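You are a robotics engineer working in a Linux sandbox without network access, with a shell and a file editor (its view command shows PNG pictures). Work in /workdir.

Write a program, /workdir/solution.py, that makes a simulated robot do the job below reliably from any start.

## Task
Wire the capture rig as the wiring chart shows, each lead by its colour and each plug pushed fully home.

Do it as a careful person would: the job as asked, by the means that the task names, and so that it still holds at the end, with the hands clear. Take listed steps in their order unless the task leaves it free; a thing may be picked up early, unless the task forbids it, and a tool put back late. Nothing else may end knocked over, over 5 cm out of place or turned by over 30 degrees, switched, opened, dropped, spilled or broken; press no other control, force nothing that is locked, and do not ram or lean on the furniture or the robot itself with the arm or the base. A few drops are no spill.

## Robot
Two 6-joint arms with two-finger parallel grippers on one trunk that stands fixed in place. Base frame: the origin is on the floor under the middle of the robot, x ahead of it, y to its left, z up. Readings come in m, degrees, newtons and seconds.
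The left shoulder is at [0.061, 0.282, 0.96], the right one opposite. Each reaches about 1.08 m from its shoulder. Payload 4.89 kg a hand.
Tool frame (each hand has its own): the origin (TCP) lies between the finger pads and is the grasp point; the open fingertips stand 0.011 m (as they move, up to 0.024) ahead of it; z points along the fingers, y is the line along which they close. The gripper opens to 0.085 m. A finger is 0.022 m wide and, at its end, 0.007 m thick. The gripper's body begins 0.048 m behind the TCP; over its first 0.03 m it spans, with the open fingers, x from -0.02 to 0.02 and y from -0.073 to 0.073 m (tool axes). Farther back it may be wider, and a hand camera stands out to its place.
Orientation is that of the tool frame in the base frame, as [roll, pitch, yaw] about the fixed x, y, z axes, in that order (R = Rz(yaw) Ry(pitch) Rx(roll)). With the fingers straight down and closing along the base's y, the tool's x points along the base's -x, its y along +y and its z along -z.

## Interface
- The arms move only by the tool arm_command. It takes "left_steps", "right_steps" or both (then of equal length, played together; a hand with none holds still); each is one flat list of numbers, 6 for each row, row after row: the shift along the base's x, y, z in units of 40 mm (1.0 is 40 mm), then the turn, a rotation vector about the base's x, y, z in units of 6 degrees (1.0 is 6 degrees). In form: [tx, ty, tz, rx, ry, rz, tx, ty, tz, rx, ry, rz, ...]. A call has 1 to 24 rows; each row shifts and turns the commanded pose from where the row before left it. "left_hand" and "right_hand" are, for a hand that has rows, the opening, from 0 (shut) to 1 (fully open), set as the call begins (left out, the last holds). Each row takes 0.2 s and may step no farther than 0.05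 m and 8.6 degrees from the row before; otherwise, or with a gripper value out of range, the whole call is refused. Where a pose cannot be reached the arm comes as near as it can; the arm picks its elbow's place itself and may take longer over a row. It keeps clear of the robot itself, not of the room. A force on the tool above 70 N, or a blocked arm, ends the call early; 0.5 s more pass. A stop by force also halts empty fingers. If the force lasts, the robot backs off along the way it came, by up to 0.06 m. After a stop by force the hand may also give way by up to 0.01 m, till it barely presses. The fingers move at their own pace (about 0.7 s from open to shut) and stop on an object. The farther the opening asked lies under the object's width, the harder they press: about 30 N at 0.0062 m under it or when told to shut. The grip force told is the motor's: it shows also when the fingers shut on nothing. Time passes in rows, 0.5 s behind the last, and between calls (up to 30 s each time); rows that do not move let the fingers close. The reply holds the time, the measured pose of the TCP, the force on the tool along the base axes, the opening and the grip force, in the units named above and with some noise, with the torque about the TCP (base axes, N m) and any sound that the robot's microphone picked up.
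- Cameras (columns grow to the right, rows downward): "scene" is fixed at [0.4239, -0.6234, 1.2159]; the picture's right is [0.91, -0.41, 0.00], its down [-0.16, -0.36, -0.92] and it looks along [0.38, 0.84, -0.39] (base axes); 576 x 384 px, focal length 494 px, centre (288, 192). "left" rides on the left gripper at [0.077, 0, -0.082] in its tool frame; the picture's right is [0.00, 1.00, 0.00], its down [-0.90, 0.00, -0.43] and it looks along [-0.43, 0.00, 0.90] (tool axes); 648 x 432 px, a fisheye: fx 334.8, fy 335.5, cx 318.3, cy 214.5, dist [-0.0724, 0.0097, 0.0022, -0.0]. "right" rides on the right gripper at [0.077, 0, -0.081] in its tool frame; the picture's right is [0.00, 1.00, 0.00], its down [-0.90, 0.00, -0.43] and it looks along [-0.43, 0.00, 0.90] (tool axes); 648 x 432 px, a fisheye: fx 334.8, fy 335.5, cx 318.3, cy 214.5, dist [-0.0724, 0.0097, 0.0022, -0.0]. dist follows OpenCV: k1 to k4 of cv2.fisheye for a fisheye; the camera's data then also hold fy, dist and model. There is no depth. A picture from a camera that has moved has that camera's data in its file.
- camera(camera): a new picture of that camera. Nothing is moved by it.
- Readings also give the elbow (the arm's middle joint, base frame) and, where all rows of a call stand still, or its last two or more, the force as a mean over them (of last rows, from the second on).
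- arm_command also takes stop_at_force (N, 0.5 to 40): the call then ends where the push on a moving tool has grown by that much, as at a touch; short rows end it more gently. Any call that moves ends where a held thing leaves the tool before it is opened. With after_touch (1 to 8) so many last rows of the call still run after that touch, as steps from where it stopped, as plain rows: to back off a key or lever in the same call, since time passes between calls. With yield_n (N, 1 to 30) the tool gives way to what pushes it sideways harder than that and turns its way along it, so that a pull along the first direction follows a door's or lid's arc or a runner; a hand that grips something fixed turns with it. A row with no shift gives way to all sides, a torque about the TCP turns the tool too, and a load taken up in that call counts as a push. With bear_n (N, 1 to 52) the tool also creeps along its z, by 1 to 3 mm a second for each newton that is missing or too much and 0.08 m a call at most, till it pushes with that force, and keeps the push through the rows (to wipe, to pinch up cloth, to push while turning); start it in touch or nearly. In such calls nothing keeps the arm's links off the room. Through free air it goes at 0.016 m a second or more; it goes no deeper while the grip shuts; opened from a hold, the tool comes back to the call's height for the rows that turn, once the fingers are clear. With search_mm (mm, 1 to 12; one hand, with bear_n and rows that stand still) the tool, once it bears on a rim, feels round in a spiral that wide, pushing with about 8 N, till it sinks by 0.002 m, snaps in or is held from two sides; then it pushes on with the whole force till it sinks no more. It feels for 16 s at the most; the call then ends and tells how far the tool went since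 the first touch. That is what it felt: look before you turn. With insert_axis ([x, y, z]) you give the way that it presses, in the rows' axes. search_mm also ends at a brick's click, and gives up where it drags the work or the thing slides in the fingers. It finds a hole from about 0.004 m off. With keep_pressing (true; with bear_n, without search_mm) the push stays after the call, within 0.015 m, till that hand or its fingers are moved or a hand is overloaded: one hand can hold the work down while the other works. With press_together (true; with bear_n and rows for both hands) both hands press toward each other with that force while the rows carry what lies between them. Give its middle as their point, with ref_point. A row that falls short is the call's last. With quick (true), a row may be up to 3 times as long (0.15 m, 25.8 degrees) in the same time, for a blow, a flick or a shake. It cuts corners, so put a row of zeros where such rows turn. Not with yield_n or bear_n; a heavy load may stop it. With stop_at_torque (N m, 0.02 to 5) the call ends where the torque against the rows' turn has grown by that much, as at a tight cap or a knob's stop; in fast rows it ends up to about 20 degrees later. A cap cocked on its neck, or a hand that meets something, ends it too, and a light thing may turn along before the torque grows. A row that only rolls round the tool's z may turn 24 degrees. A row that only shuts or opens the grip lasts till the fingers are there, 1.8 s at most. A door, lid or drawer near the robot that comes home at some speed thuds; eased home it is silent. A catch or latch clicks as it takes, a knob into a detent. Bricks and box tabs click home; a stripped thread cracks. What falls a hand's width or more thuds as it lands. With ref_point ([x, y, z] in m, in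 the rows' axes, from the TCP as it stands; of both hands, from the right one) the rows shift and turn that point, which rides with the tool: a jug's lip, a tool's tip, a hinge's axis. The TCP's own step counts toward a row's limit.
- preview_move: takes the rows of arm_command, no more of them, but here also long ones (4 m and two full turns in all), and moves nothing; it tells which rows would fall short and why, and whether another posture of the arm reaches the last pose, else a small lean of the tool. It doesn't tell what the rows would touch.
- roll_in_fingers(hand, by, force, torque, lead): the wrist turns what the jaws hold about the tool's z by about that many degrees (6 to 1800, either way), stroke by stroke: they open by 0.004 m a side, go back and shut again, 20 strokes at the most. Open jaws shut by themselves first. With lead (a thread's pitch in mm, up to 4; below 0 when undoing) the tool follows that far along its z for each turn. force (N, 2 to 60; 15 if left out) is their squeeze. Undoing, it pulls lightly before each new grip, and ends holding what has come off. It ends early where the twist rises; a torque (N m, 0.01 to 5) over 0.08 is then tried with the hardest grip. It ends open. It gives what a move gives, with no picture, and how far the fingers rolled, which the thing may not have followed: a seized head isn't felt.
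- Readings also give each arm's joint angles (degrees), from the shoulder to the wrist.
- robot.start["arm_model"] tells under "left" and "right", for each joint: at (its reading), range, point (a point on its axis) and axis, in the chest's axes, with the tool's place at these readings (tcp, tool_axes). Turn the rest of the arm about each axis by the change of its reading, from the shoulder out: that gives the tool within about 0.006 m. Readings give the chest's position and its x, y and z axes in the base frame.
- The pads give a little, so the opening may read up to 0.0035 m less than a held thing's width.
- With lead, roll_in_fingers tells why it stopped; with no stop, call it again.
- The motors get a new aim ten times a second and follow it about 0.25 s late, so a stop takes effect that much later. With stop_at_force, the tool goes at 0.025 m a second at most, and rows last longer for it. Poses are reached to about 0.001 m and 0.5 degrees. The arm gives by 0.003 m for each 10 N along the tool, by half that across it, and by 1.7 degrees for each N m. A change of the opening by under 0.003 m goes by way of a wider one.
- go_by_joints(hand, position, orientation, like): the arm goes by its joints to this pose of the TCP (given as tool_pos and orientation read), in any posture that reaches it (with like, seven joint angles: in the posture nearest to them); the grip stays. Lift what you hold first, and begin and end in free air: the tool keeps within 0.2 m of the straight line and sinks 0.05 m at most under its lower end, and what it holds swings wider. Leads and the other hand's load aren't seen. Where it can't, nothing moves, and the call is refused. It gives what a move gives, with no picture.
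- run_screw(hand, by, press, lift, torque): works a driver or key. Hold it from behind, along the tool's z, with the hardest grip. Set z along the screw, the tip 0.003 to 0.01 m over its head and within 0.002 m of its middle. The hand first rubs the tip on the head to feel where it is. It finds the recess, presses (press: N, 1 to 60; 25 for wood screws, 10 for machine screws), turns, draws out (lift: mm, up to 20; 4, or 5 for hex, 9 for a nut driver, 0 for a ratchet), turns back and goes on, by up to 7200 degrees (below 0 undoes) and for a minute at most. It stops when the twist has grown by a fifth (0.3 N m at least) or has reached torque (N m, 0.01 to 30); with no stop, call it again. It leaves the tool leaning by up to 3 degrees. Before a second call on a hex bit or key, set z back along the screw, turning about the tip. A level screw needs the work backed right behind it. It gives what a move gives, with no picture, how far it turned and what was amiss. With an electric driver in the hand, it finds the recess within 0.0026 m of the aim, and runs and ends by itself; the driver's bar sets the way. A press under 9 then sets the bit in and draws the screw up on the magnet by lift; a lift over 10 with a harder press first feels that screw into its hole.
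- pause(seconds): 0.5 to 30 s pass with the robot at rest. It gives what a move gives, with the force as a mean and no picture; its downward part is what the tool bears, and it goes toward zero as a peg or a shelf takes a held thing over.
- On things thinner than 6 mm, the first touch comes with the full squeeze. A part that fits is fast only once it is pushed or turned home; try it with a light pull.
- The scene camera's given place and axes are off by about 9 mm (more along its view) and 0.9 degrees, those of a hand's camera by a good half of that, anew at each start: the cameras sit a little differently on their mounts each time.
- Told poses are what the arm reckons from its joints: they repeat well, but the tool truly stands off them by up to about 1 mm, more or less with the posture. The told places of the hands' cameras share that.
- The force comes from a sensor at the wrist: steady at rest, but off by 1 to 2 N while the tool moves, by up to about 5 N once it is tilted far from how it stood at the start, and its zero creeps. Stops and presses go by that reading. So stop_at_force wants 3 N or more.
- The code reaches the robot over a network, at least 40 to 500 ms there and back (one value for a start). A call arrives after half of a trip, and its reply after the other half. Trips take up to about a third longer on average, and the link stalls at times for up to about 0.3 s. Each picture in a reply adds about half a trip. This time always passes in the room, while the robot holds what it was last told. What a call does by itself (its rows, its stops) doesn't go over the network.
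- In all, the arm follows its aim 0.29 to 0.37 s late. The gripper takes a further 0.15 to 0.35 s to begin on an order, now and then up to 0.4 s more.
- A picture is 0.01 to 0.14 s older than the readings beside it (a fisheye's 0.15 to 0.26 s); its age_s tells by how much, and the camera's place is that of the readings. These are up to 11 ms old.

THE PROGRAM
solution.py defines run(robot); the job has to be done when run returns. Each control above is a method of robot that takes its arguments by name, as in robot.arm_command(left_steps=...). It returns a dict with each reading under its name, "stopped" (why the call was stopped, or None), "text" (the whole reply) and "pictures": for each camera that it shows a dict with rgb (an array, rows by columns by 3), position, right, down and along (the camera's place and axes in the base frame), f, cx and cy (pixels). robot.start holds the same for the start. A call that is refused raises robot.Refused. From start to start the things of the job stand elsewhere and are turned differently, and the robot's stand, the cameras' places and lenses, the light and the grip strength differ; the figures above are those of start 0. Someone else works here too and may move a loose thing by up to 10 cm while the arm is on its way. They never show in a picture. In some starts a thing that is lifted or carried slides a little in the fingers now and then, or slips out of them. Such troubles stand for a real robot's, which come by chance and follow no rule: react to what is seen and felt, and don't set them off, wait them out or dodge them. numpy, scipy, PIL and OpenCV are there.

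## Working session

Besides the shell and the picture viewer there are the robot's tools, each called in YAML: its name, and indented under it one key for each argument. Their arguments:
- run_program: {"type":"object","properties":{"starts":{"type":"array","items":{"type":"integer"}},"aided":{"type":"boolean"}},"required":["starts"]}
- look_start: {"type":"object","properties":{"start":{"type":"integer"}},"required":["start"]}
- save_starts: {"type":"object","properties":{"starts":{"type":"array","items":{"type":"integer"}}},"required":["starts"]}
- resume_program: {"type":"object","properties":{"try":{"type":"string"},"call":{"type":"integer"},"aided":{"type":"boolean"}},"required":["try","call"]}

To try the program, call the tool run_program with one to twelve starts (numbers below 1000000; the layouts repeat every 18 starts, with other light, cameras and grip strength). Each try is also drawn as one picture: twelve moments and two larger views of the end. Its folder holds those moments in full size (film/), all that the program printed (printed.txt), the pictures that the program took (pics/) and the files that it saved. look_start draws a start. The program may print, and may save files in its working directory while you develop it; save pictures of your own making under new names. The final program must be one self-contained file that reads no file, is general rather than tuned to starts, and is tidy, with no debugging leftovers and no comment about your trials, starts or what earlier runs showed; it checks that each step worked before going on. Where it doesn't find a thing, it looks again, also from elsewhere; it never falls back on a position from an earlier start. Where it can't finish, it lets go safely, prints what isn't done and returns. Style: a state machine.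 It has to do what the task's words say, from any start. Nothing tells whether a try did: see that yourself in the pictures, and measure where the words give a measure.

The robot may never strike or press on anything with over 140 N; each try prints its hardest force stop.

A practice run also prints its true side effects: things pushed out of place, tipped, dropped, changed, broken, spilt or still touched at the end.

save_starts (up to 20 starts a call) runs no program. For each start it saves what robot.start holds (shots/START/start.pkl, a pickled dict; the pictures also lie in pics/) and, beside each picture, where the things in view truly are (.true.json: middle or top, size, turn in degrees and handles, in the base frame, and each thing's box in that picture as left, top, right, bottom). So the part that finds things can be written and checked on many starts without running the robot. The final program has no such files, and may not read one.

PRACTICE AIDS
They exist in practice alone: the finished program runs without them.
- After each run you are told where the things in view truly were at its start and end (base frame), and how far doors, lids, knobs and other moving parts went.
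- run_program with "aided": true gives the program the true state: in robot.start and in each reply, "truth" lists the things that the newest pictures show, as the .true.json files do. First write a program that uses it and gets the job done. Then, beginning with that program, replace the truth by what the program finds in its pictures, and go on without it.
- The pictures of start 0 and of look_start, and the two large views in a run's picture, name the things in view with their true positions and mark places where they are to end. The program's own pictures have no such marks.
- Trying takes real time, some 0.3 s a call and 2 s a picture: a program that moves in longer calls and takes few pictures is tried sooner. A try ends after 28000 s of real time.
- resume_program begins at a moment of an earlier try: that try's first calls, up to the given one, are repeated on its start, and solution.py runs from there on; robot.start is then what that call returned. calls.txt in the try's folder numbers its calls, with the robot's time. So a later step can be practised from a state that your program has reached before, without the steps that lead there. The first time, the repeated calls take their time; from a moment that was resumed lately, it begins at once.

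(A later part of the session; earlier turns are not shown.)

```bash
cd /workdir && cat dev/p3_leads.py dev/p4_plugs.py
```

```text
# ---------------------------------------------------------------------------------------------
# Leads. From here on, places are given in the rig's frame.
# ---------------------------------------------------------------------------------------------

# The wiring chart: each lead's sockets, the outer one first.
CHART = {"green": ("CAM 2 DATA", "hub CAM 2"), "blue": ("CAM 1 DATA", "hub CAM 1"),
         "yellow": ("STROBE SYNC", "hub LIGHT"), "red": ("BATTERY OUT", "hub POWER")}
HUES = {"red": (-25, 11), "yellow": (41, 75), "green": (95, 170), "blue": (195, 255)}
CHROMA = {"red": (1, -0.5, -0.5), "yellow": (0.5, 0.5, -1), "green": (-1, 1, 0), "blue": (-1, 0, 1)}
TABLE, TABLE_FRONT, TABLE_LEFT, BENCH_RIGHT = -SOCKET_HEIGHT, -0.247, 0.455, -0.585
CABLE_RADIUS, CABLE_LENGTH = 2.25 * MM, 0.44


def lead_masks(view):
    """For each lead, the pixels of its colour."""
    if "masks" not in view.cache:
        hue, saturation, value = np.moveaxis(cv2.cvtColor(view.balanced(), cv2.COLOR_RGB2HSV), -1, 0)
        chroma = saturation * value
        strength = chroma / (value + 0.15)
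        view.cache["masks"] = {}
        for colour, (low, high) in HUES.items():
            vivid = strength + chroma > 0.68 if colour == "yellow" else (strength > 0.21) & (chroma > 0.08)
            view.cache["masks"][colour] = vivid & ((hue - low) % 360 < high - low)
    return view.cache["masks"]


def case_mask(view, colour):
    """The pixels of the case that has a lead's colour."""
    mask = np.zeros(view.rgb.shape[:2], np.uint8)
    for case, middle, half, depth, top in CASES:
        if case == colour:
            corners = np.mgrid[-0.002:depth + 0.002:2j, middle - half - 0.002:middle + half + 0.002:2j,
                               RAIL_TOP - 0.003:top + 0.002:2j].reshape(3, -1).T
            cv2.fillConvexPoly(mask, cv2.convexHull(np.round(view.project(corners)).astype(np.int32)), 1)
    return mask > 0


def hidden_mask(view, colour):
    """Where a lead may be hidden: behind the fingers or other leads, or against its own case."""
    hidden = case_mask(view, colour) | (view.balanced().max(2) < 0.3)
    for other, mask in lead_masks(view).items():
        if other != colour:
            hidden |= mask
    return cv2.dilate(hidden.astype(np.uint8), np.ones((5, 5), np.uint8)) > 0


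def centre_line(view, colour):
    """Pixels along the middle of a lead, the half width there, and a map of the distance from them."""
    mask = (lead_masks(view)[colour] & ~case_mask(view, colour)).astype(np.uint8)
    fine = cv2.resize(cv2.GaussianBlur(mask * np.uint8(255), (0, 0), 0.7), None, fx=2, fy=2) > 110
    depth = cv2.distanceTransform(fine.astype(np.uint8), cv2.DIST_L2, cv2.DIST_MASK_PRECISE)
    smooth = cv2.GaussianBlur(depth, (0, 0), 1.2)
    ridge = (depth > 1.5) & (smooth >= cv2.dilate(smooth, np.ones((3, 3), np.uint8)) - 0.4)
    ridge &= cv2.Laplacian(smooth, cv2.CV_32F) < -0.25
    rows, columns = np.nonzero(ridge)
    _, keep = np.unique(rows // 5 * 1000 + columns // 5, return_inverse=True)
    count = np.bincount(keep)
    uv = np.c_[np.bincount(keep, columns), np.bincount(keep, rows)] / np.maximum(count, 1)[:, None]
    distance = cv2.distanceTransform((~ridge).astype(np.uint8), cv2.DIST_L2, cv2.DIST_MASK_PRECISE)
    uv = uv[count > 2]
    if not len(uv):
        return uv, np.zeros(0), np.full(mask.shape, 99, np.float32)
    distance = cv2.resize(distance, mask.shape[::-1], interpolation=cv2.INTER_AREA) / 2
    return (uv - 0.5) / 2, sample(depth, uv) / 2, distance


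def on_table(points, margin=0.0):
    return (points[..., 0] > TABLE_FRONT + margin) & (points[..., 1] < TABLE_LEFT - margin)


def lead_points(views, colour):
    """Points along a lead, found where three views agree, each with the lead's radius there."""
    lines = [centre_line(view, colour) for view in views]
    costs = [np.where(hidden_mask(view, colour), np.minimum(line[2], 1.8), np.minimum(line[2], 5.0)).astype(np.float32)
             for view, line in zip(views, lines)]
    heights = TABLE + CABLE_RADIUS + np.arange(-60, 86) * 1.5 * MM
    found = [np.zeros((0, 4))]
    for view, (uv, half_width, _) in zip(views, lines):
        if not len(uv):
            continue
        points = view.at_height(uv[:, None], heights)
        each = np.array([sample(cost, other.project(points), 1.8) for other, cost in zip(views, costs)
                         if other is not view])
        misfit = each.sum(0) + 0.5 * np.minimum(np.abs(heights - TABLE - CABLE_RADIUS) / 0.012, 1 + abs(heights))
        misfit[(each.min(0) > 1.0) | (on_table(points, 0.008) & (heights < TABLE - 0.001))] = 99
        misfit[(points[..., 0] < -0.45) | ((points[..., 0] > 0.004) & (heights < RAIL_TOP))] = 99
        best = points[np.arange(len(uv)), misfit.argmin(1)]
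        radius = half_width / view.focal[0] * np.linalg.norm(best - view.place, axis=1)
        found.append(np.c_[best, radius][misfit.min(1) < 3.1])
    found = np.vstack(found)
    found = found[(found[:, 0] < 0.09) & (found[:, 1] > BENCH_RIGHT) & (found[:, 1] < TABLE_LEFT + 0.15)]
    if len(found):
        tree = cKDTree(found[:, :3])
        found = found[tree.query_ball_point(found[:, :3], 0.006, return_length=True) >= 6]
    return found


def trace(points, start, direction):
    """Follows a lead's points from start, as straight as it can. Returns places about 8 mm apart."""
    path, left = [np.asarray(start, float)], np.asarray(points)
    length = 0.0
    while len(left) and length < CABLE_LENGTH + 0.03:
        left = left[np.linalg.norm(left - path[-1], axis=1) > 0.005]
        distance = np.linalg.norm(left - path[-1], axis=1)
        bend = np.arccos(np.clip(unit(left - path[-1]) @ direction, -1, 1))
        cost = np.abs(distance - 0.008) / 0.012 + (bend / 0.7) ** 2
        if not len(left) or cost.min() > 5:
            break
        step = left[np.linalg.norm(left - left[cost.argmin()], axis=1) < 0.0035].mean(0) - path[-1]
        left = left[np.linalg.norm(left - path[-1] - step / 2, axis=1) > 0.004]
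        direction = unit(0.5 * direction + unit(step))
        path += [path[-1] + step * (k + 1) / count for count in [int(np.linalg.norm(step) / 0.012) + 1]
                 for k in range(count)]
        length += np.linalg.norm(step)


# ---------------------------------------------------------------------------------------------
# Plugs. A plug's pose is [x, y, z, yaw, rise, roll] of the middle of its body's front.
# ---------------------------------------------------------------------------------------------

@dataclass(frozen=True)
class Shape:
    """A plug: a rounded box with a cone behind it and a metal tip before it. lying: its axis over a table."""
    width: float
    height: float
    length: float
    rounding: float
    tip: float
    lying: float
    cone: float = 0.0123
    cone_wide: float = 0.00525
    cone_narrow: float = 0.00315

    @property
    def rear(self):
        return self.length + self.cone

    def distance(self, points):
        """Signed distance from the coloured surface, for points in the plug's own axes."""
        x = points[..., 0]
        over = np.abs(points + [self.length / 2, 0, 0]) - np.array([self.length, self.width, self.height]) / 2
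        over = over + self.rounding
        box = np.linalg.norm(np.maximum(over, 0), axis=-1) + np.minimum(over.max(-1), 0) - self.rounding
        radius = np.hypot(points[..., 1], points[..., 2])
        side = radius - np.interp(-x, [self.length, self.rear], [self.cone_wide, self.cone_narrow])
        cone = np.maximum(side, np.maximum(x + self.length, -self.rear - x))
        return np.minimum(np.minimum(box, cone), np.maximum(radius - CABLE_RADIUS, x + self.length))


DATA_PLUG = Shape(0.0152, 0.0150, 0.0275, 0.0025, 0.013, 0.007)
SHAPES = {"green": DATA_PLUG, "blue": DATA_PLUG, "yellow": Shape(0.0127, 0.0129, 0.0283, 0.0037, 0.014, 0.006),
          "red": Shape(0.0127, 0.0129, 0.0283, 0.0037, 0.010, 0.006)}


def along_plug(pose, x):
    return pose[:3] + np.multiply.outer(x, frame_axes(*pose[3:])[:, 0])


def outline(view, colour, middle):
    """Rays along a lead's edge near middle, where it stands against something plain."""
    mask = lead_masks(view)[colour]
    if ("chroma", colour) not in view.cache:
        soft = cv2.GaussianBlur(mask.astype(np.float32), (0, 0), 1.3)
        chroma = view.balanced() @ np.float32(CHROMA[colour]) / (view.balanced().max(2) + 0.1)
        view.cache["chroma", colour] = (chroma, np.dstack(np.gradient(soft)[::-1]))
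    chroma, slope = view.cache["chroma", colour]
    uv = np.argwhere(mask & ~ndimage.binary_erosion(mask))[:, ::-1].astype(float)
    uv = uv[view.shows(uv, 6) & (np.linalg.norm(np.cross(view.rays(uv), middle - view.place), axis=-1) < 0.034)]
    if not len(uv):
        return np.zeros((0, 3))
    outward, offsets = -unit(sample(slope, uv)), np.arange(-3.5, 3.6, 0.25)
    line = uv[:, None] + outward[:, None] * offsets[:, None]
    profile, beyond = sample(chroma, line), sample(view.balanced(), line[:, -1])
    inside, outside = profile[:, :14].max(1), profile[:, -4:].mean(1)
    share = np.clip((profile - outside[:, None]) / np.maximum(inside - outside, 1e-3)[:, None], 0, 1)
    share[np.arange(len(offsets)) < profile[:, :14].argmax(1)[:, None]] = 1
    edge = offsets[0] + 0.25 * (share.sum(1) - 0.5)
    plain = (beyond.max(1) > 0.33) & (np.ptp(beyond, axis=1) < 0.4 * beyond.max(1)) & (outside < 0.4 * inside)
    return view.rays(uv + outward * edge[:, None])[plain]


def outline_misfit(shape, pose, place, rays):
    """By how much rays miss a plug's surface, and where along the plug they pass it."""
    axes = frame_axes(*pose[3:])
    origin, rays = (place - pose[:3]) @ axes, rays @ axes
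    nearest = rays @ ([-shape.rear / 2, 0, 0] - origin)
    for span in (0.028, 0.004, 0.0006):
        lengths = nearest[:, None] + np.linspace(-span, span, 15)
        distance = shape.distance(origin + rays[:, None] * lengths[..., None])
        nearest = lengths[np.arange(len(rays)), distance.argmin(1)]
    return distance.min(1), origin[0] + rays[:, 0] * nearest


def fit_plug(views, colour, guess, leeway, to_pose=lambda x: x):
    """The values near guess that fit a plug's outline best, and the share of its edge that they fit."""
    shape, x = SHAPES[colour], np.array(guess, float)
    edges = [(view, outline(view, colour, along_plug(to_pose(x), -shape.rear / 2))) for view in views]
    for gate in (0.004, 0.002):
        used = []
        for view, rays in edges:
            miss, where = outline_misfit(shape, to_pose(x), view.place, rays)
            near = (np.abs(miss) < gate) & (where > -shape.rear - 0.004)
            pixel = np.linalg.norm(to_pose(x)[:3] - view.place) / view.focal[0]
            used.append((view.place, rays[near][::near.sum() // 90 + 1], pixel))

        def misfits(step):
            pose = to_pose(guess + step * leeway)
            return np.concatenate([outline_misfit(shape, pose, place, rays)[0] / pixel / 0.6
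                                   for place, rays, pixel in used] + [step])

        fit = least_squares(misfits, (x - guess) / leeway + 0.01, loss="soft_l1", max_nfev=12, xtol=1e-3,
                            jac=lambda step: approx_fprime(step, misfits, 0.01))
        x = guess + fit.x * leeway
    errors = np.abs(fit.fun[:-len(x)])
    return x, float((errors < 1.5).sum() / max(len(errors), 30 * len(views)))


def plug_probes(shape):
    """Places in and around a plug (its own axes) with the weight that its colour counts there."""
    half = shape.width / 2
    body = [[x, y, 0] for x in (-0.003, -0.010, -0.018, -0.025) for y in (-0.6 * half, 0, 0.6 * half)]
    tail = [[-x, 0, 0] for x in (0.032, 0.037, 0.042, 0.047)]
    around = [[0.008, y, 0] for y in (-0.5 * half, 0, 0.5 * half)]
    around += [[x, side * y, 0] for side in (-1, 1) for x, y in ((-0.006, half + 0.005), (-0.022, half + 0.005),
                                                                 (-0.038, 0.008), (-0.044, 0.007))]
    return np.array(body + tail + around), np.r_[[1 / 20] * 12, [1 / 10] * 4, [-1 / 8] * 3, [-1 / 16] * 8]


def find_plugs(views, colour, points):
    """Poses of the lead's plugs that the views show, the clearest first."""
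    probes, weights = plug_probes(SHAPES[colour])
    seen = [cv2.GaussianBlur(np.where(case_mask(view, colour), 0.5, lead_masks(view)[colour]).astype(np.float32),
                             (0, 0), 0.8) for view in views]
    turns = [(yaw, rise, 0.0) for yaw in range(-180, 180, 10) for rise in (-22, 0, 22)]
    offsets = np.array([(probes + [0.014, 0, 0]) @ frame_axes(*angles).T for angles in turns])
    middles = points[points[:, 3] > 0.0045, :3]
    middles = middles[np.unique(np.round(middles / 0.003), axis=0, return_index=True)[1]][:150]
    if not len(middles):
        return []
    scores = np.sort([sample(image, view.project(middles[:, None, None] + offsets)) @ weights
                      for view, image in zip(views, seen)], axis=0)
    scores = scores[-2:].mean(0) * 0.8 + scores[0] * 0.2
    plugs = []
    while len(plugs) < 2 and scores.max() > 0.55:
        row, column = np.unravel_index(scores.argmax(), scores.shape)
        guess = np.r_[middles[row] + 0.014 * frame_axes(*turns[column])[:, 0], turns[column]]
        pose, share = fit_plug(views, colour, guess, np.array([0.003, 0.003, 0.003, 8, 10, 4]))
        scores[np.linalg.norm(middles - middles[row], axis=1) < 0.006] = 0
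        if share > 0.5:
            plugs.append(pose)
            scores[SHAPES[colour].distance((middles - pose[:3]) @ frame_axes(*pose[3:])) < 0.003] = 0
    return plugs


def seated_pose(socket):
    return np.array([0.0, SOCKETS[socket][0], 0.0, 0.0, 0.0, 0.0])


def at_socket(plug, socket):
    return np.linalg.norm((plug - seated_pose(socket))[:3] * [0.4, 1, 1]) < 0.008


def standing_out(view, colour, socket):
    """How far a lead's plug stands out of a socket, or None if the picture shows none there."""
    shape, seat = SHAPES[colour], seated_pose(socket)
    rays = outline(view, colour, along_plug(seat, -shape.rear / 2 - 0.005))
    pixel = np.linalg.norm(seat[:3] - view.place) / view.focal[0]
    gaps, scores = np.arange(-4, 34) * 0.5 * MM, []
    for gap in gaps:
        fits = [outline_misfit(shape, seat + [-gap, aside, 0, 0, 0, 0], view.place, rays) for aside in (-0.7 * MM, 0, 0.7 * MM)]
        scores.append(max(np.exp(-(miss / (0.8 * MM)) ** 2)[where > -shape.rear - 0.018 + gap].sum() for miss, where in fits))
    gap = float(gaps[np.argmax(scores)])
    body = seat[:3] + np.mgrid[-0.026 - gap:-0.018 - gap:3j, -0.3 * shape.width:0.3 * shape.width:3j, 0:1].reshape(3, -1).T
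    filled = sample(lead_masks(view)[colour].astype(np.float32), view.project(body)).mean()
    return gap if max(scores) * pixel > shape.rear / 2 and filled > 0.8 else None
```

```bash
cd /workdir && cat dev/p5_arm.py dev/p6_grasps.py
```

```text
# ---------------------------------------------------------------------------------------------
# The arms. A pose is [x, y, z, yaw, tilt, roll]: fingers down, leaning by tilt toward yaw and by
# roll to the left of it, with the camera trailing behind.
# ---------------------------------------------------------------------------------------------

FULL_OPENING = 0.085
FLIP = np.diag([-1.0, 1.0, -1.0])
CAMERA_IN_TOOL = np.array([0.077, 0.0, -0.082])
GAZE_IN_TOOL = unit(np.array([-0.43, 0.0, 0.90]))
TOOL_LENGTH, WRIST_LINK, WRIST_OFFSET, LINKS_REACH = 0.242, 0.100, 0.127, 0.800
STILL = np.zeros(6)
GENTLE, SNAGGED, FIRM, HARD = 4, 7, 20, 30


def tool_axes(pose):
    return frame_axes(*pose[3:]) @ FLIP


def shifted(pose, shift):
    return pose + np.r_[shift, 0.0, 0.0, 0.0]


def gaze_pose(target, yaw, tilt, distance):
    """The pose that puts target in the middle of the hand's picture."""
    pose = np.r_[target, yaw, tilt, 0.0]
    return shifted(pose, -tool_axes(pose) @ (GAZE_IN_TOOL * distance + CAMERA_IN_TOOL))


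class Arm:
    """One arm with its gripper and camera. Once it is calibrated, it works in the rig's frame."""

    def __init__(self, robot, name, readings):
        self.robot, self.name, self.readings = robot, name, readings
        self.side = 1.0 if name == "left" else -1.0
        joints = readings["arm_model"][name]["point"]
        self.shoulder = np.array(readings["chest position"]) + joints[0]
        self.mount, self.frame, self.yaw, self.heard = np.zeros(6), NO_SHIFT, 0.0, ""

    def reading(self, key):
        return self.readings[f"{self.name}_{key}"]

    @property
    def pose(self):
        axes = Rotation.from_euler("xyz", self.reading("orientation"), degrees=True).as_matrix()
        yaw, tilt, roll = frame_angles(self.frame.axes.T @ axes @ FLIP)
        return np.r_[self.frame.to_local(self.reading("tool_pos")), self.yaw + wrap(yaw - self.yaw), tilt, roll]

    @property
    def gap(self):
        return float(self.reading("finger_gap"))

    def within_turn(self, yaw):
        """The same heading as a yaw that the wrist reaches, or None."""
        yaw = wrap(yaw + 20 * self.side) - 20 * self.side
        return yaw if abs(yaw + 20 * self.side) < 162 else None

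    def reaches(self, pose):
        along = tool_axes(pose)[:, 2]
        wrist = pose[:3] - TOOL_LENGTH * along - self.frame.to_local(self.shoulder)
        outward = unit(wrist * [1, 1, 0])
        link = WRIST_LINK * unit(outward - (outward @ along) * along)
        level = np.sqrt(max(wrist[0] ** 2 + wrist[1] ** 2 - WRIST_OFFSET ** 2, 0.0)) - link @ outward
        return np.hypot(level, wrist[2] - link[2]) < LINKS_REACH

    def leaning(self, place, yaw, tilt=0.0):
        """A pose at place that leans outward no more than it takes to reach it."""
        away = np.radians(yaw_of(place - self.frame.to_local(self.shoulder)) - yaw)
        for lean in range(0, 41, 2):
            pose = np.r_[place, yaw, tilt + lean * np.cos(away), lean * np.sin(away)]
            if self.reaches(pose):
                break
        return pose

    def play(self, rows, gap=None, **options):
        """Runs up to 24 rows. Returns why they were stopped, or None."""
        if gap is not None:
            options[f"{self.name}_hand"] = float(np.clip(gap / FULL_OPENING, 0, 1))
        options[f"{self.name}_steps"] = [float(value) for row in rows for value in row]
        reply = self.robot.arm_command(**options)
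        self.readings.update(reply)
        self.heard += str(reply.get("heard") or "")
        return reply["stopped"]

    def go(self, *poses, step=0.035, turn_step=7.5, rest=0, **options):
        """Moves through poses. Returns why it was stopped, or None."""
        path = [self.pose]
        for pose in poses:
            start, change = path[-1], pose - path[-1]
            angle = np.hypot(abs(change[3]) + abs(change[5]), change[4])
            count = int(max(np.linalg.norm(change[:3]) / step, angle / turn_step)) + 1
            path += [start + change * (k + 1) / count for k in range(count)]
        path += [path[-1]] * rest
        for first in range(0, len(path) - 1, 24):
            part, rows = path[first:first + 25], []
            for before, after in zip(part, part[1:]):
                twist = Rotation.from_matrix(tool_axes(after) @ tool_axes(before).T).as_rotvec(degrees=True)
                rows.append(np.r_[self.frame.axes @ (after[:3] - before[:3]) / 0.04, self.frame.axes @ twist / 6])
            self.yaw = (part[0][3] + part[-1][3]) / 2
            stopped = self.play(np.round(rows, 7), **options)
            self.yaw = self.pose[3]
            if stopped:
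                return stopped
        return None

    def settle(self, pose):
        """Works off what is left between the pose reached and the pose wanted."""
        for _ in range(2):
            if np.linalg.norm(self.pose[:3] - pose[:3]) > 0.7 * MM:
                self.go(pose, step=0.002, stop_at_force=GENTLE)

    def set_gap(self, gap):
        self.play([STILL] * 4, gap)

    def look(self):
        return View(self.robot.camera(camera=self.name)["pictures"][self.name], self.mount, self.frame)

    def rise(self):
        """Goes straight up, and a little away from the rig, till it is clear of everything."""
        pose = self.pose
        if pose[2] < 0.09:
            self.go(shifted(pose, [-0.01, 0.0, 0.10 - pose[2]]), step=0.02)

    def park(self):
        self.go(np.r_[self.frame.to_local([0.55, 0.44 * self.side, 1.02]), 0.0, 0.0, 0.0])


# ---------------------------------------------------------------------------------------------
# Where the fingers fit
# ---------------------------------------------------------------------------------------------

FINGERTIP = 0.0238
CABLE_GAP, PLUG_SLACK, RELEASE_GAP = 0.013, 0.013, 0.028
GRIP_BEHIND, GRIP_DEPTH, GRIP_TILT = 0.017, 0.0195, 10.0
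HOVER, HANG_X, TOUCH_X, CARRY_Z = 0.045, -0.09, -0.04, 0.058
# The gripper by height over its tips: half size along the jaws, across them, share of the gap in that.
GRIPPER_HEIGHTS = np.array([0, 12, 36, 44, 50, 57, 75, 100, 110]) * MM
GRIPPER_ALONG = np.array([11, 11, 12, 20, 20, 20, 20, 22, 45]) * MM
GRIPPER_ACROSS = np.array([7, 10, 15, 20, 26, 32, 49, 60, 60]) * MM
GRIPPER_SPREAD = np.array([1, 1, 1, 1, 1, 1, 0.5, 0.25, 0.25])
CAMERA_HEIGHT, CAMERA_REACH = 0.070, 0.115
# Two sets of places for a scan's camera (x, outward from its middle, z), and how far to each side it holds.
SCAN_PLACES = (((-0.15, 0.12, 0.29), (-0.33, 0.02, 0.25), (-0.24, -0.12, 0.27)),
               ((-0.35, 0.11, 0.24), (-0.13, -0.01, 0.29), (-0.35, -0.11, 0.24)))
SCAN_SPAN = 0.25


def fixed_obstacles():
    """Points on the rig and along the table's front edge, each with a radius."""
    boxes = [(0.0, middle - half, RAIL_TOP, depth, middle + half, top) for _, middle, half, depth, top in CASES]
    boxes += [(0.003, -RAIL_HALF_LENGTH, TABLE, 0.06, RAIL_HALF_LENGTH, RAIL_TOP),
              (0.020, -0.300, 0.030, 0.06, -0.200, 0.120),
              (TABLE_FRONT, BENCH_RIGHT, TABLE - 0.03, TABLE_FRONT + 0.008, TABLE_LEFT, TABLE - 0.009)]
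    grids = [np.meshgrid(*[np.linspace(low, high, int((high - low) / 0.008) + 2)
                           for low, high in zip(box[:3], box[3:])]) for box in boxes]
    points = np.vstack([np.reshape(grid, (3, -1)).T for grid in grids])
    return np.c_[points, np.full(len(points), 0.002)]


FIXED_OBSTACLES = fixed_obstacles()


def room_for(pose, gap, obstacles):
    """The least distance between the gripper and obstacles (points with radii)."""
    obstacles = obstacles[np.linalg.norm(obstacles[:, :2] - pose[:2], axis=1) < 0.16]
    x, y, z = ((obstacles[:, :3] - pose[:3]) @ tool_axes(pose)).T
    height = FINGERTIP - z + obstacles[:, 3]
    along = np.where((x > 0) & (height > CAMERA_HEIGHT), CAMERA_REACH, np.interp(height, GRIPPER_HEIGHTS, GRIPPER_ALONG))
    across = np.interp(height, GRIPPER_HEIGHTS, GRIPPER_ACROSS + GRIPPER_SPREAD * gap / 2)
    beside = np.maximum(np.abs(x) - along, np.abs(y) - across) - obstacles[:, 3]
    return float(np.maximum(beside, -height).min(initial=0.05))


@dataclass
class Scan:
    """Three views of a stretch of the table, and each lead's points (with radii) in them."""
    middle: float
    views: list
    leads: dict

    def obstacles(self, colour, held):
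        """All that is in the way, leaving out the points of one lead that held picks."""
        own = self.leads[colour]
        return np.vstack([FIXED_OBSTACLES, own[~held(own[:, :3])]]
                         + [points for other, points in self.leads.items() if other != colour])

    def loose_plugs(self, colour):
        plugs = [laid_to_rest(colour, plug) for plug in find_plugs(self.views, colour, self.leads[colour])]
        return [plug for plug in plugs
                if abs(plug[1] - self.middle) < SCAN_SPAN and not any(at_socket(plug, socket) for socket in SOCKETS)]


def laid_to_rest(colour, plug):
    """A plug's pose put right by what is known of the table, if it is seen to lie on it."""
    shape, plug = SHAPES[colour], plug.copy()
    rise = plug[4] if abs(plug[4]) > 4 else 0.0
    resting = TABLE + shape.lying + max(np.sin(np.radians(rise)) * shape.length, 0.0)
    if abs(plug[2] - resting) < 0.0035:
        plug[2], plug[4] = resting, rise
    return plug


def plug_grip(arm, plug):
    """The pose in which an arm takes a plug by its body, or None."""
    yaw, tilt = arm.within_turn(plug[3]), np.clip(GRIP_TILT + plug[4], -5, 20)
    if yaw is None or not -3 < tilt - plug[4] < 21:
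        return None
    pose = np.r_[along_plug(plug, -GRIP_BEHIND), yaw, tilt, 0.0]
    pose = shifted(pose, -GRIP_DEPTH * tool_axes(pose)[:, 2])
    if on_table(pose, -0.025):
        tips = FINGERTIP * np.cos(np.radians(tilt)) + 0.011 * np.sin(np.radians(abs(tilt)))
        pose[2] = max(pose[2], TABLE + tips + 0.001)
    return pose if arm.reaches(pose) else None


def plug_room(arm, scan, colour, plug):
    """How much room the gripper has at a plug; far below zero if it can't take it at all."""
    pose, shape = plug_grip(arm, plug), SHAPES[colour]
    if pose is None or plug[2] < TABLE:
        return -1.0

    def held(points):
        local = (points - plug[:3]) @ frame_axes(*plug[3:])
        return (shape.distance(local) < 0.004) & (local[:, 0] > -shape.rear - 0.02)

    return room_for(pose, shape.width + PLUG_SLACK, scan.obstacles(colour, held))


def arc_lengths(path):
    return np.r_[0.0, np.cumsum(np.linalg.norm(np.diff(path, axis=0), axis=1))]


def cable_path(points, colour, loose_plugs, socket):
    """The cable as a row of places from a loose end on, and the length from that end to each."""
    def from_plug(plug):
        return trace(points, along_plug(plug, -SHAPES[colour].rear), -frame_axes(*plug[3:])[:, 0])

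    paths = [(path, arc_lengths(path)) for path in map(from_plug, loose_plugs)]
    paths = sorted(paths, key=lambda path: -path[1][-1])
    if paths and paths[0][1][-1] > (0.12 if socket else 0.19):
        return paths[0]
    if socket:
        path = from_plug(seated_pose(socket))
        return path[::-1], CABLE_LENGTH - arc_lengths(path)[::-1]
    paths = []
    for seed in points[::len(points) // 6 + 1]:
        near = points[np.linalg.norm(points - seed, axis=1) < 0.012]
        tangent = np.linalg.svd(near - near.mean(0))[2][0]
        paths.append(np.vstack([trace(points, seed, tangent)[:0:-1], trace(points, seed, -tangent)]))
    path = max(paths, key=lambda path: arc_lengths(path)[-1] * (arc_lengths(path)[-1] < CABLE_LENGTH + 0.12))
    return path, arc_lengths(path) + (CABLE_LENGTH - arc_lengths(path)[-1]) / 2


def way_to_plugs(path, lengths):
    """The way that a lead opens, from its bend toward its plugs; short if it lies straight."""
    before, bend, after = np.array([np.interp(CABLE_LENGTH / 2 + np.array([-0.12, 0.0, 0.12]), lengths, values)
                                    for values in path.T]).T
    return ((before + after) / 2 - bend) * [1, 1, 0]


@dataclass
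class Hold:
    """A grip on a cable, and how the lead will hang from it."""
    pose: np.ndarray
    stretch: np.ndarray     # places of the cable in and next to the jaws
    ends: np.ndarray        # where the loose plugs lie
    short: float            # the shortest and the longest length of cable that will hang
    long: float
    liftable: bool          # whether the lead can be laid from this grip, not merely dragged
    lay_yaw: float          # the tool's yaw that turns the plugs toward the rig
    offset: np.ndarray      # how far the plugs then hang out from under the fingers


def cable_hold(arm, scan, colour, path, lengths, anchored, crosswise, avoid):
    """The best grip on a cable: its middle, or near the loose plug if the other is in. Or None."""
    best, best_score = None, -np.inf
    opening, ends = way_to_plugs(path, lengths), path[0] if anchored else (path[0] + path[-1]) / 2
    for index in range(1, len(path) - 1):
        place, length, tangent = path[index], lengths[index], unit(path[index - 1] - path[index + 1])
        lowest = TABLE + FINGERTIP - 0.002 if on_table(place, -0.024) else -np.inf
        if abs(tangent[2]) > 0.75 or place[2] < lowest - FINGERTIP + 0.002 or not 0.012 < length < CABLE_LENGTH - 0.09:
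            continue
        if anchored:
            amiss, short, long = abs(length - (0.09 if crosswise else 0.035)) / 0.04, length, length
            liftable = length < 0.15
        else:
            off_middle = abs(length - CABLE_LENGTH / 2) + max(lengths[0], 0.0)
            amiss, short, long = off_middle / 0.015, CABLE_LENGTH / 2 - off_middle, CABLE_LENGTH / 2 + off_middle
            liftable = off_middle < 0.07
        stretch = path[max(index - 3, 0):index + 4]
        dense = cKDTree(np.linspace(stretch[:-1], stretch[1:], 4).reshape(-1, 3))
        obstacles = scan.obstacles(colour, lambda points: dense.query(points)[0] < 0.0045)
        for flip in (1, -1):
            yaw = arm.within_turn(yaw_of(flip * tangent))
            if yaw is None:
                continue
            lay_yaw = 90.0 * np.copysign(1, np.cross(opening, heading(yaw))[2])
            along = flip if anchored else opening @ heading(yaw) / max(np.linalg.norm(opening), 0.045)
            if anchored and not crosswise:
                lay_yaw = 90.0 - 90.0 * flip
            pose = np.r_[place[:2], max(place[2] + 0.014, lowest), yaw, 0.0, 0.0]
            room = room_for(pose, CABLE_GAP, obstacles)
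            score = min(room, 0.003) / 0.0015 - amiss - abs(lay_yaw - yaw) / 400 - abs(yaw) / 600
            score -= 2 * sum(np.linalg.norm(place[:2] - tried[:2]) < 0.012 for tried in avoid)
            if room > -0.002 and score > best_score and (lay_yaw < 180 or not liftable) and arm.reaches(pose):
                offset = 0.075 * along * heading(lay_yaw)
                best, best_score = Hold(pose, stretch, ends, short, long, liftable, lay_yaw, offset), score
    return best


def cable_shift(view, colour, hold):
    """How far to the side of a hold the picture shows the cable, or None if it isn't there."""
    shifts = np.multiply.outer(np.arange(-20, 21) * 0.5 * MM, heading(hold.pose[3] + 90))
    distance = sample(centre_line(view, colour)[2], view.project(hold.stretch + shifts[:, None]), 99.0)
    misfit = np.sort(distance, axis=1)[:, :len(hold.stretch) // 2 + 1].mean(1)
    best = np.argmin(misfit + np.linalg.norm(shifts, axis=1) / 0.004)
    return shifts[best] if misfit[best] < 3.0 else None


def lifting_path(arm, hold, start, top):
    """Poses that peel a lead off the table toward its loose plugs till it hangs in front of the rig."""
    poses, nearest = [], HANG_X - np.linalg.norm(hold.offset) / 2
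    for angle in np.radians([20, 40, 60]):
        place = hold.ends + (start[:3] - hold.ends) * np.cos(angle)
        place[0], place[2] = min(place[0], nearest), start[2] + (hold.long + 0.015) * np.sin(angle)
        poses.append(arm.leaning(place, start[3]))
    return poses + [arm.leaning(np.r_[poses[-1][:2], max(top, poses[-1][2])], start[3])]


def laying_path(arm, hold, lane):
    """Poses that set a hanging lead on its plugs near the rig and draw it down away from there.

    The path ends so that no more than the lead's bend reaches over the table's front edge.
    """
    first, last = hold.short + 0.008, min(CABLE_LENGTH / 2 + 0.034, hold.short + 0.08)
    poses = []
    for share in (0.03, 0.2, 0.38, 0.55, 0.72, 0.87, 1.0):
        radius, angle = first + (last - first) * share ** 1.5, share * np.pi / 2
        back = radius * np.sin(angle) + max(hold.offset[0], 0.0) * (1 - np.sin(angle))
        height = 0.021 + 0.009 * share + radius * np.cos(angle)
        poses.append(arm.leaning(np.array([TOUCH_X - back, lane - hold.offset[1], TABLE + height]), hold.lay_yaw))
    return [arm.leaning(poses[0][:3] + [0.0, 0.0, hold.long - hold.short + 0.025], hold.lay_yaw)] + poses


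def dragging_path(arm, hold, lane, anchor):
    """Poses that draw a cable onto the table and a hand's width toward a lane, as far as its anchor lets it."""
    start = arm.pose
    target = np.array([-0.12, start[1] + np.copysign(0.10, lane - start[1]), TABLE + 0.045])
    if anchor:
        root = along_plug(seated_pose(anchor), -0.045)
        target = root + (target - root) * min(1.0, 0.8 * (CABLE_LENGTH - hold.long) / np.linalg.norm(target - root))
    high = max(start[2], 0.025)
    return [arm.leaning(place, start[3]) for place in (np.r_[start[:2], high], np.r_[target[:2], high], target)]


@dataclass
class PlugInHand:
    """Where a held plug's tip is in the tool's frame, and the tilt of the tool that levels the plug."""
    tip: np.ndarray
    tilt: float

    @classmethod
    def taken(cls, colour, plug, pose):
        tip = (along_plug(plug, SHAPES[colour].tip) - pose[:3]) @ tool_axes(pose)
        return cls(tip * [1, 0, 1], pose[4] - plug[4])

    def pose_at(self, socket, depth):
        """The tool's pose when the tip is that deep in a socket."""
        pose = seated_pose(socket) + [depth, 0, 0, 0, self.tilt, 0]
        return shifted(pose, -tool_axes(pose) @ self.tip)

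    def depth(self, pose):
        return float(pose[0] + tool_axes(pose)[0] @ self.tip)


def lie_apart(plugs):
    """Whether both plugs lie well on the table and side by side, so that one can go without the other."""
    return (len(plugs) == 2 and on_table(np.array(plugs), 0.045).all()
            and abs((plugs[0] - plugs[1])[:3] @ heading(plugs[0][3] + 90)) > 0.025)


def next_plug(arm, scan, colour, plugs, sockets, avoid):
    """The loose plug that is best taken next and the socket for it, or None."""
    best, best_score = None, -np.inf
    for plug in plugs:
        room = plug_room(arm, scan, colour, plug)
        others = [other[1] for other in plugs if other is not plug] or [np.median(scan.leads[colour][:, 1])]
        socket = (max if plug[1] > others[0] else min)(sockets, key=lambda name: SOCKETS[name][0])
        if room < 0 or not arm.reaches(PlugInHand.taken(colour, plug, plug_grip(arm, plug)).pose_at(socket, 0.015)):
            continue
        apart = (SOCKETS[socket][0] - others[0]) * np.sign(plug[1] - others[0])
        score = min(room, 0.004) / 0.002 + np.clip(apart, -0.04, 0.08) / 0.04
        score += 0.2 * (socket == sockets[0]) - 2 * sum(np.linalg.norm(plug[:2] - tried[:2]) < 0.015 for tried in avoid)
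        if score > best_score:
            best, best_score = (plug, socket), score
    return best
```

```bash
cd /workdir && cat dev/p7_job.py
```

```text
# ---------------------------------------------------------------------------------------------
# The job
# ---------------------------------------------------------------------------------------------

# Where along the rail each lead is laid before it is plugged in, and where one may wait.
LANES = {"yellow": -0.30, "green": -0.09, "red": 0.30, "blue": 0.09}
SPARE_LANE, LANE_HALF_WIDTH, OVERREACH = -0.47, 0.085, 0.09
AS_FOUND = np.inf
LEAD_OF = {socket: colour for colour, sockets in CHART.items() for socket in sockets}
HOME_WITHIN = 2.2 * MM
MOST_SETBACKS, MOST_INSPECTIONS = 12, 4


class State(Enum):
    SURVEY = auto()
    CHOOSE = auto()
    FIND = auto()
    PLAN_CABLE = auto()
    TAKE_CABLE = auto()
    LAY = auto()
    DRAG = auto()
    PLAN_PLUG = auto()
    TAKE_PLUG = auto()
    CARRY = auto()
    INSERT = auto()
    PUT_BACK = auto()
    CHECK = auto()
    RECOVER = auto()
    INSPECT = auto()
    FINISH = auto()
    DONE = auto()


def survey(arm):
    """Finds the rig and calibrates an arm's camera on its sockets. Tells whether that worked."""
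    for outward, distance in ((0.08, 0.33), (0.0, 0.38), (0.15, 0.36), (0.04, 0.28)):
        arm.go(gaze_pose([0.85, outward * arm.side, 0.79], 0.0, 30.0, distance), gap=FULL_OPENING, rest=2)
        views = [arm.look()]
        rig, score = find_rig(views[0])
        if score < 0.45:
            continue
        spots = [spot_sockets(views[0], rig, 0.02)]
        mount, rig, _ = calibrate(views, spots, rig, np.zeros(6))
        for y, yaw, tilt in ((0.05, -35, 25), (0.05, 0, 5), (0.08, 25, 25), (0.19, 0, 30)):
            arm.go(gaze_pose(rig.to_base([-0.01, y * arm.side, 0.0]), yaw * arm.side, tilt, 0.22), rest=2)
            views.append(arm.look())
            views[-1].set_mount(mount)
            spots.append(spot_sockets(views[-1], rig, 0.02))
            mount, rig, _ = calibrate(views, spots, rig, mount)
        spots = [spot_sockets(view, rig, 0.003) for view in views]
        mount, rig, misfit = calibrate(views, spots, rig, mount)
        if misfit < 0.7 and sum(map(len, spots)) >= 16:
            arm.mount, arm.frame = mount, rig
            return True
    return False


def middle_of(points):
    return float(np.percentile(points[:, 1], [3, 97]).mean())


def lies_under(points, others):
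    """Whether a lead passes under another wherever the two cross."""
    if not len(points) or not len(others):
        return False
    distance, nearest = cKDTree(others[:, :2]).query(points[:, :2])
    over = (points[:, 2] - others[nearest, 2])[distance < 0.006]
    return len(over) > 1 and np.percentile(over, 90) < -0.002


def next_move(known, laid):
    """The lead and lane that begin the cheapest way to sort the leads, or None once they are sorted.

    A move costs more if the lead has to be drawn out from under another, or put down on one.
    """
    lanes = [SPARE_LANE, *LANES.values()]
    covers = {(one, other) for one in LANES for other in LANES if lies_under(known[other], known[one])}
    blocks = {(colour, lane) for colour in LANES for lane in lanes
              if np.sum(np.abs(known[colour][:, 1] - lane) < LANE_HALF_WIDTH) > 8}
    found_at = {colour: middle_of(points) if len(points) else LANES[colour] for colour, points in known.items()}
    queue, seen = [(0, (), tuple(laid[colour] for colour in LANES))], set()
    while True:
        cost, moves, state = heapq.heappop(queue)
        places = dict(zip(LANES, state))
        if places == LANES:
            return moves[0] if moves else None
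        if state in seen:
            continue
        seen.add(state)
        for colour, place in places.items():
            lying = [other for other in LANES if other != colour and places[other] == AS_FOUND]
            covered = place == AS_FOUND and any((other, colour) in covers for other in lying)
            start = found_at[colour] if place == AS_FOUND else place
            for lane in lanes:
                if lane not in state and (start * lane > 0 or min(abs(start), abs(lane)) <= OVERREACH):
                    price = 1 + 4 * covered + 6 * any((other, lane) in blocks for other in lying)
                    heapq.heappush(queue, (cost + price, moves + ((colour, lane),), tuple({**places, colour: lane}.values())))


class Job:
    """The state machine. Each state is the method of its name, which returns the next state."""

    def __init__(self, robot):
        readings = dict(robot.start)
        self.left, self.right = (Arm(robot, hand, readings) for hand in HANDS)
        self.arm = self.right
        self.known = {colour: np.zeros((0, 4)) for colour in CHART}
        self.laid = {colour: AS_FOUND for colour in LANES}
        self.seated, self.due, self.inspections, self.inspected_at = set(), [], 0, None
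        self.setbacks, self.missed, self.refused = Counter(), {colour: [] for colour in CHART}, Counter()
        self.colour = self.lane = self.scan = self.plugs = self.hold = None
        self.plug = self.socket = self.in_hand = None

    def use(self, side):
        """Makes the arm on that side the working one, with the other out of its way."""
        arm = self.left if side > 0 else self.right
        if arm is not self.arm:
            self.arm.park()
            self.arm = arm
        return arm

    def open_sockets(self, colour):
        return [socket for socket in CHART[colour] if socket not in self.seated]

    def anchor(self):
        """The socket that holds one end of the lead in work, or None."""
        return next((socket for socket in CHART[self.colour] if socket in self.seated), None)

    def take_scan(self, middle):
        """Looks at the table around middle from three places and updates what is known of the leads."""
        arm, views = self.use(middle + 0.03 * self.arm.side), []
        for x, outward, z in SCAN_PLACES[self.setbacks[self.colour] % 2]:
            tilt = np.degrees(np.arctan2(-x, z - TABLE)) - 38.5
            pose = np.array([x, middle + outward * arm.side, z, 0.0, tilt, 0.0])
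            arm.go(arm.leaning(pose[:3] - tool_axes(pose) @ CAMERA_IN_TOOL, 0.0, tilt), gap=FULL_OPENING, rest=2)
            views.append(arm.look())
        self.scan = Scan(middle, views, {colour: lead_points(views, colour) for colour in CHART})
        for colour, new in self.scan.leads.items():
            old = self.known[colour]
            self.known[colour] = np.vstack([old[np.abs(old[:, 1] - middle) > SCAN_SPAN],
                                            new[np.abs(new[:, 1] - middle) <= SCAN_SPAN]])

    def expect_at(self, lane):
        self.known[self.colour] = np.array([[x, lane + aside, TABLE, CABLE_RADIUS]
                                            for x in np.linspace(-0.3, -0.1, 11) for aside in (-0.055, 0.055)])

    def free_lane(self, near, span, legs):
        """The lane within span of near where legs (offsets from it) keep farthest from other leads."""
        others = np.vstack([points for colour, points in self.known.items() if colour != self.colour])
        taken = np.r_[others[(others[:, 0] > -0.18) & (others[:, 0] < -0.04), 1], TABLE_LEFT + 0.02, BENCH_RIGHT,
                      [SOCKETS[socket][0] for socket in self.seated]]
        lanes = near + np.linspace(-span, span, 33)
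        clearance = np.abs(np.add.outer(lanes, legs)[..., None] - taken).min((1, 2))
        return float(lanes[np.argmax(np.minimum(clearance, 0.06) - 0.1 * np.abs(lanes - near))])

    def setback(self, what, place=None):
        print(f"{self.colour} lead: {what}")
        self.setbacks[self.colour] += 1
        if place is not None:
            self.missed[self.colour].append(place)
        return State.RECOVER

    def hopeless(self, colour):
        """Whether a lead's plugs have failed too often as it lies."""
        return len(self.missed[colour]) >= 3 or self.refused[colour] >= 2

    def holds(self, width):
        return width - 0.0028 < self.arm.gap < width + 0.002

    def let_go(self):
        """Lets go of whatever is in the fingers and takes the hand clear."""
        if self.arm.gap < RELEASE_GAP - 0.004:
            self.arm.set_gap(RELEASE_GAP)
        self.arm.rise()

    # -- States ---------------------------------------------------------------------------------

    def survey(self):
        for side in (1, -1):
            if not survey(self.use(side)):
                print("The rig's sockets could not be made out.")
                return State.FINISH
            self.take_scan(0.2 * side)
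        return State.CHOOSE

    def choose(self):
        to_do = [colour for colour in CHART if self.open_sockets(colour) and self.setbacks[colour] < MOST_SETBACKS]
        if not to_do:
            return State.INSPECT
        move = next_move(self.known, self.laid)
        if move and self.setbacks[move[0]] >= 5:
            self.laid, move = dict(LANES), None
        self.colour, self.lane = move or (min(to_do, key=lambda colour: self.setbacks[colour] // 6), None)
        return State.FIND

    def find(self):
        known = self.known[self.colour]
        for middle in ([middle_of(known)] if len(known) else []) + [0.0, 0.3, -0.35]:
            for _ in range(2):
                self.take_scan(float(np.clip(middle, -0.45, 0.38)))
                points = self.scan.leads[self.colour]
                if len(points) < 60:
                    break
                middle = middle_of(points)
                if abs(middle - self.scan.middle) < 0.11:
                    self.plugs = self.scan.loose_plugs(self.colour)
                    return State.PLAN_PLUG if self.lane is None else State.PLAN_CABLE
        self.setbacks[self.colour] += 3
        return self.setback("not found")

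    def plan_cable(self):
        colour, anchor = self.colour, self.anchor()
        path, lengths = cable_path(self.scan.leads[colour][:, :3], colour, self.plugs, anchor)
        place = path[0 if anchor else np.argmin(np.abs(lengths - CABLE_LENGTH / 2))]
        far_out = abs(self.lane) > OVERREACH and place[1] * np.sign(self.lane) > -0.16
        arm = self.use(self.lane if far_out else place[1])
        self.lane = arm.side * max(arm.side * self.lane, -OVERREACH)
        self.hold = cable_hold(arm, self.scan, colour, path, lengths, anchor, self.refused[colour] >= 2, self.missed[colour])
        return State.TAKE_CABLE if self.hold else self.setback("no place to take its cable")

    def take_cable(self):
        arm, hold = self.arm, self.hold
        arm.go(shifted(hold.pose, UP * 0.11), shifted(hold.pose, UP * HOVER), gap=CABLE_GAP, rest=2)
        shift = cable_shift(arm.look(), self.colour, hold)
        if shift is None:
            return self.setback("its cable is no longer where it was")
        pose = shifted(hold.pose, shift)
        if arm.go(shifted(pose, UP * 0.025), pose, step=0.0025, stop_at_force=GENTLE):
            if arm.pose[2] > pose[2] + 0.005:
                return self.setback("the fingers met something over its cable", pose)
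            arm.go(shifted(arm.pose, UP * 1.2 * MM))
        arm.set_gap(0.0)
        if not self.holds(2 * CABLE_RADIUS):
            return self.setback("the fingers missed its cable", pose)
        return State.LAY if hold.liftable else State.DRAG

    def lay(self):
        arm, hold = self.arm, self.hold
        guard = {"stop_at_force": SNAGGED} if self.seated else {}
        top = hold.long + (0.07 if self.anchor() else 0.10)
        over_lane, arc = np.array([HANG_X, self.lane, top]) - hold.offset, laying_path(arm, hold, self.lane)
        stopped = (arm.go(*lifting_path(arm, hold, arm.pose, top), step=0.02, rest=3, **guard)
                   or arm.go(arm.leaning(over_lane, hold.lay_yaw), step=0.015, turn_step=5, rest=4, **guard)
                   or arm.go(*arc[:-1], step=0.012, **guard))
        self.expect_at(arm.pose[1] + hold.offset[1])
        lost = stopped or not self.holds(2 * CABLE_RADIUS)
        if self.laid != LANES:
            self.laid[self.colour] = AS_FOUND if lost else self.lane
        if lost:
            return self.setback("its cable was held up or slipped out of the fingers")
        arm.go(arc[-1], step=0.005, stop_at_force=GENTLE)
        self.missed[self.colour], self.refused[self.colour] = [], 0
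        return State.RECOVER

    def drag(self):
        self.arm.go(*dragging_path(self.arm, self.hold, self.lane, self.anchor()), step=0.005, stop_at_force=SNAGGED)
        return self.setback("it lay awkwardly and was drawn aside")

    def plan_plug(self):
        colour, sockets, anchor = self.colour, self.open_sockets(self.colour), self.anchor()
        if anchor and len(self.plugs) == 2 and self.setbacks[colour] % 2 == 0:
            self.due.append(anchor)
            return self.setback("both of its plugs seem to lie loose")
        arm = self.use(LANES[colour])
        choice = next_plug(arm, self.scan, colour, self.plugs, sockets, self.missed[colour])
        if choice and (anchor or lie_apart(self.plugs) or self.setbacks[colour] > 5) and not self.hopeless(colour):
            self.plug, self.socket = choice
            return State.TAKE_PLUG
        self.setback("no plug lies ready to be taken; laying it anew")
        if anchor:
            lane = self.free_lane(SOCKETS[sockets[0]][0] + 0.03 * arm.side, 0.12, (0.0,))
            self.lane = float(np.clip(lane, SOCKETS[anchor][0] - 0.25, SOCKETS[anchor][0] + 0.25))
        else:
            self.lane = self.free_lane(LANES[colour], 0.05, (-0.05, 0.05))
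        return State.PLAN_CABLE

    def take_plug(self):
        arm, shape = self.arm, SHAPES[self.colour]
        pose = plug_grip(arm, self.plug)
        arm.go(shifted(pose, UP * 0.11), shifted(pose, UP * HOVER), gap=shape.width + PLUG_SLACK, rest=2)
        if not at_socket(self.plug, self.socket):
            plug, share = fit_plug([arm.look()], self.colour, self.plug, np.array([0.003, 0.003, 0.0001, 6, 0.3, 1]))
            pose = plug_grip(arm, plug)
            if share < 0.5 or pose is None:
                return self.setback("its plug is no longer where it was", self.plug)
            self.plug = plug
        if arm.go(shifted(pose, UP * 0.025), pose, step=0.003, stop_at_force=GENTLE):
            if arm.pose[2] > pose[2] + 0.004:
                return self.setback("the fingers met something over its plug", self.plug)
            arm.go(shifted(arm.pose, UP * MM))
        arm.set_gap(0.0)
        if not self.holds(shape.width):
            return self.setback("the fingers missed its plug", self.plug)
        self.in_hand = PlugInHand.taken(self.colour, self.plug, arm.pose)
        return State.INSERT if at_socket(self.plug, self.socket) else State.CARRY

    def carry(self):
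        arm, at = self.arm, lambda depth: self.in_hand.pose_at(self.socket, depth)
        lifted = arm.pose
        lifted[0], lifted[2] = min(lifted[0], -0.08), CARRY_Z
        stopped = arm.go(lifted, shifted(at(-0.045), UP * 0.035), at(-0.025), at(-0.010),
                         step=0.012, turn_step=5, stop_at_force=SNAGGED)
        if not self.holds(SHAPES[self.colour].width):
            return self.setback("its plug slipped out of the fingers")
        if stopped:
            self.setback("its plug was held up on the way", self.plug)
            return State.PUT_BACK
        arm.settle(at(-0.010))
        return State.INSERT

    def insert(self):
        arm, shape = self.arm, SHAPES[self.colour]

        def push(force):
            ahead = shape.tip + 0.004 + force * 0.5 * MM - self.in_hand.depth(arm.pose)
            arm.go(shifted(arm.pose, [max(ahead, 0.004), 0.0, 0.0]), step=0.002, stop_at_force=force)

        arm.heard = ""
        push(GENTLE)
        if self.in_hand.depth(arm.pose) < 0.004:
            arm.play([STILL] * 3, bear_n=FIRM, search_mm=5, insert_axis=arm.frame.axes[:, 0].tolist())
        for force in (FIRM, HARD):
            if "snap" not in arm.heard and self.in_hand.depth(arm.pose) > 0.003:
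                push(force)
        if not self.holds(shape.width):
            return self.setback("its plug slipped out of the fingers")
        if "snap" in arm.heard:
            self.seated.add(self.socket)
        elif self.in_hand.depth(arm.pose) < shape.tip - 0.003 or at_socket(self.plug, self.socket):
            self.refused[self.colour] += 1
            self.setback(f"its plug would not go into {self.socket}")
            return State.PUT_BACK
        self.let_go()
        self.due.insert(0, self.socket)
        return State.CHECK

    def put_back(self):
        arm, plug = self.arm, self.plug
        if at_socket(plug, self.socket):
            plug = np.array([-0.09, plug[1], TABLE + SHAPES[self.colour].lying, 0.0, 0.0, 0.0])
        down, back = plug_grip(arm, plug), arm.pose
        back[0] = min(back[0], -0.075)
        arm.go(back, step=0.005, stop_at_force=FIRM)
        arm.go(np.r_[back[:2], CARRY_Z, back[3:]], np.r_[down[:2], CARRY_Z, down[3:]], step=0.012, stop_at_force=SNAGGED)
        arm.go(np.r_[arm.pose[:2], down[2], arm.pose[3:]], step=0.004, stop_at_force=GENTLE)
        return State.RECOVER

    def check(self):
        """Looks whether the plug in the next socket due is fully home. One that never clicked needs two views."""
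        self.socket = self.due.pop(0)
        self.colour, seat = LEAD_OF[self.socket], seated_pose(self.socket)
        arm, gaps = self.use(seat[1]), []
        for yaw in (0.0, -25.0, 25.0):
            arm.go(gaze_pose(along_plug(seat, -0.025), yaw * arm.side, 6.0, 0.21), rest=2)
            gaps += [gap for gap in [standing_out(arm.look(), self.colour, self.socket)] if gap is not None]
            if gaps and (gaps[-1] < HOME_WITHIN if self.socket in self.seated
                         else len(gaps) > 1 and max(gaps) < HOME_WITHIN / 2):
                self.seated.add(self.socket)
                self.missed[self.colour], self.refused[self.colour] = [], 0
                return State.CHECK if self.due else State.CHOOSE
        self.seated.discard(self.socket)
        self.setback(f"no plug is fully home in {self.socket}")
        if gaps and self.setbacks[self.colour] < MOST_SETBACKS:
            self.plug = shifted(seat, [-np.median(gaps), 0.0, 0.0])
            return State.TAKE_PLUG
        return State.RECOVER

    def recover(self):
        self.let_go()
        return State.CHECK if self.due else State.CHOOSE

    def inspect(self):
        """Has all sockets looked at, till a whole round finds nothing to mend."""
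        mended = sum(self.setbacks.values())
        if not self.seated or self.inspections == MOST_INSPECTIONS or mended == self.inspected_at:
            return State.FINISH
        self.inspections, self.inspected_at = self.inspections + 1, mended
        self.due = [socket for socket in SOCKETS if socket in self.seated][::int(self.arm.side)]
        return State.CHECK

    def finish(self):
        for socket, colour in LEAD_OF.items():
            if socket not in self.seated:
                print(f"Not done: the {colour} lead is not plugged into {socket}.")
        if len(self.seated) == len(SOCKETS):
            print("All eight plugs are home.")
        self.let_go()
        self.arm.park()
        return State.DONE

    def after_error(self, state, error):
        """Where to go on when a state ends in a refused call or in a picture that makes no sense."""
        print(f"{state.name} broke off: {error}")
        if state is State.FINISH:
            return State.DONE
        if state in (State.SURVEY, State.CHOOSE, State.RECOVER):
            return State.FINISH
        return self.setback("trying again")


def run(robot):
    job, state = Job(robot), State.SURVEY
    while state is not State.DONE:
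        try:
            state = getattr(job, state.name.lower())()
        except (robot.Refused, ValueError, IndexError, TypeError) as error:
            state = job.after_error(state, error)
```

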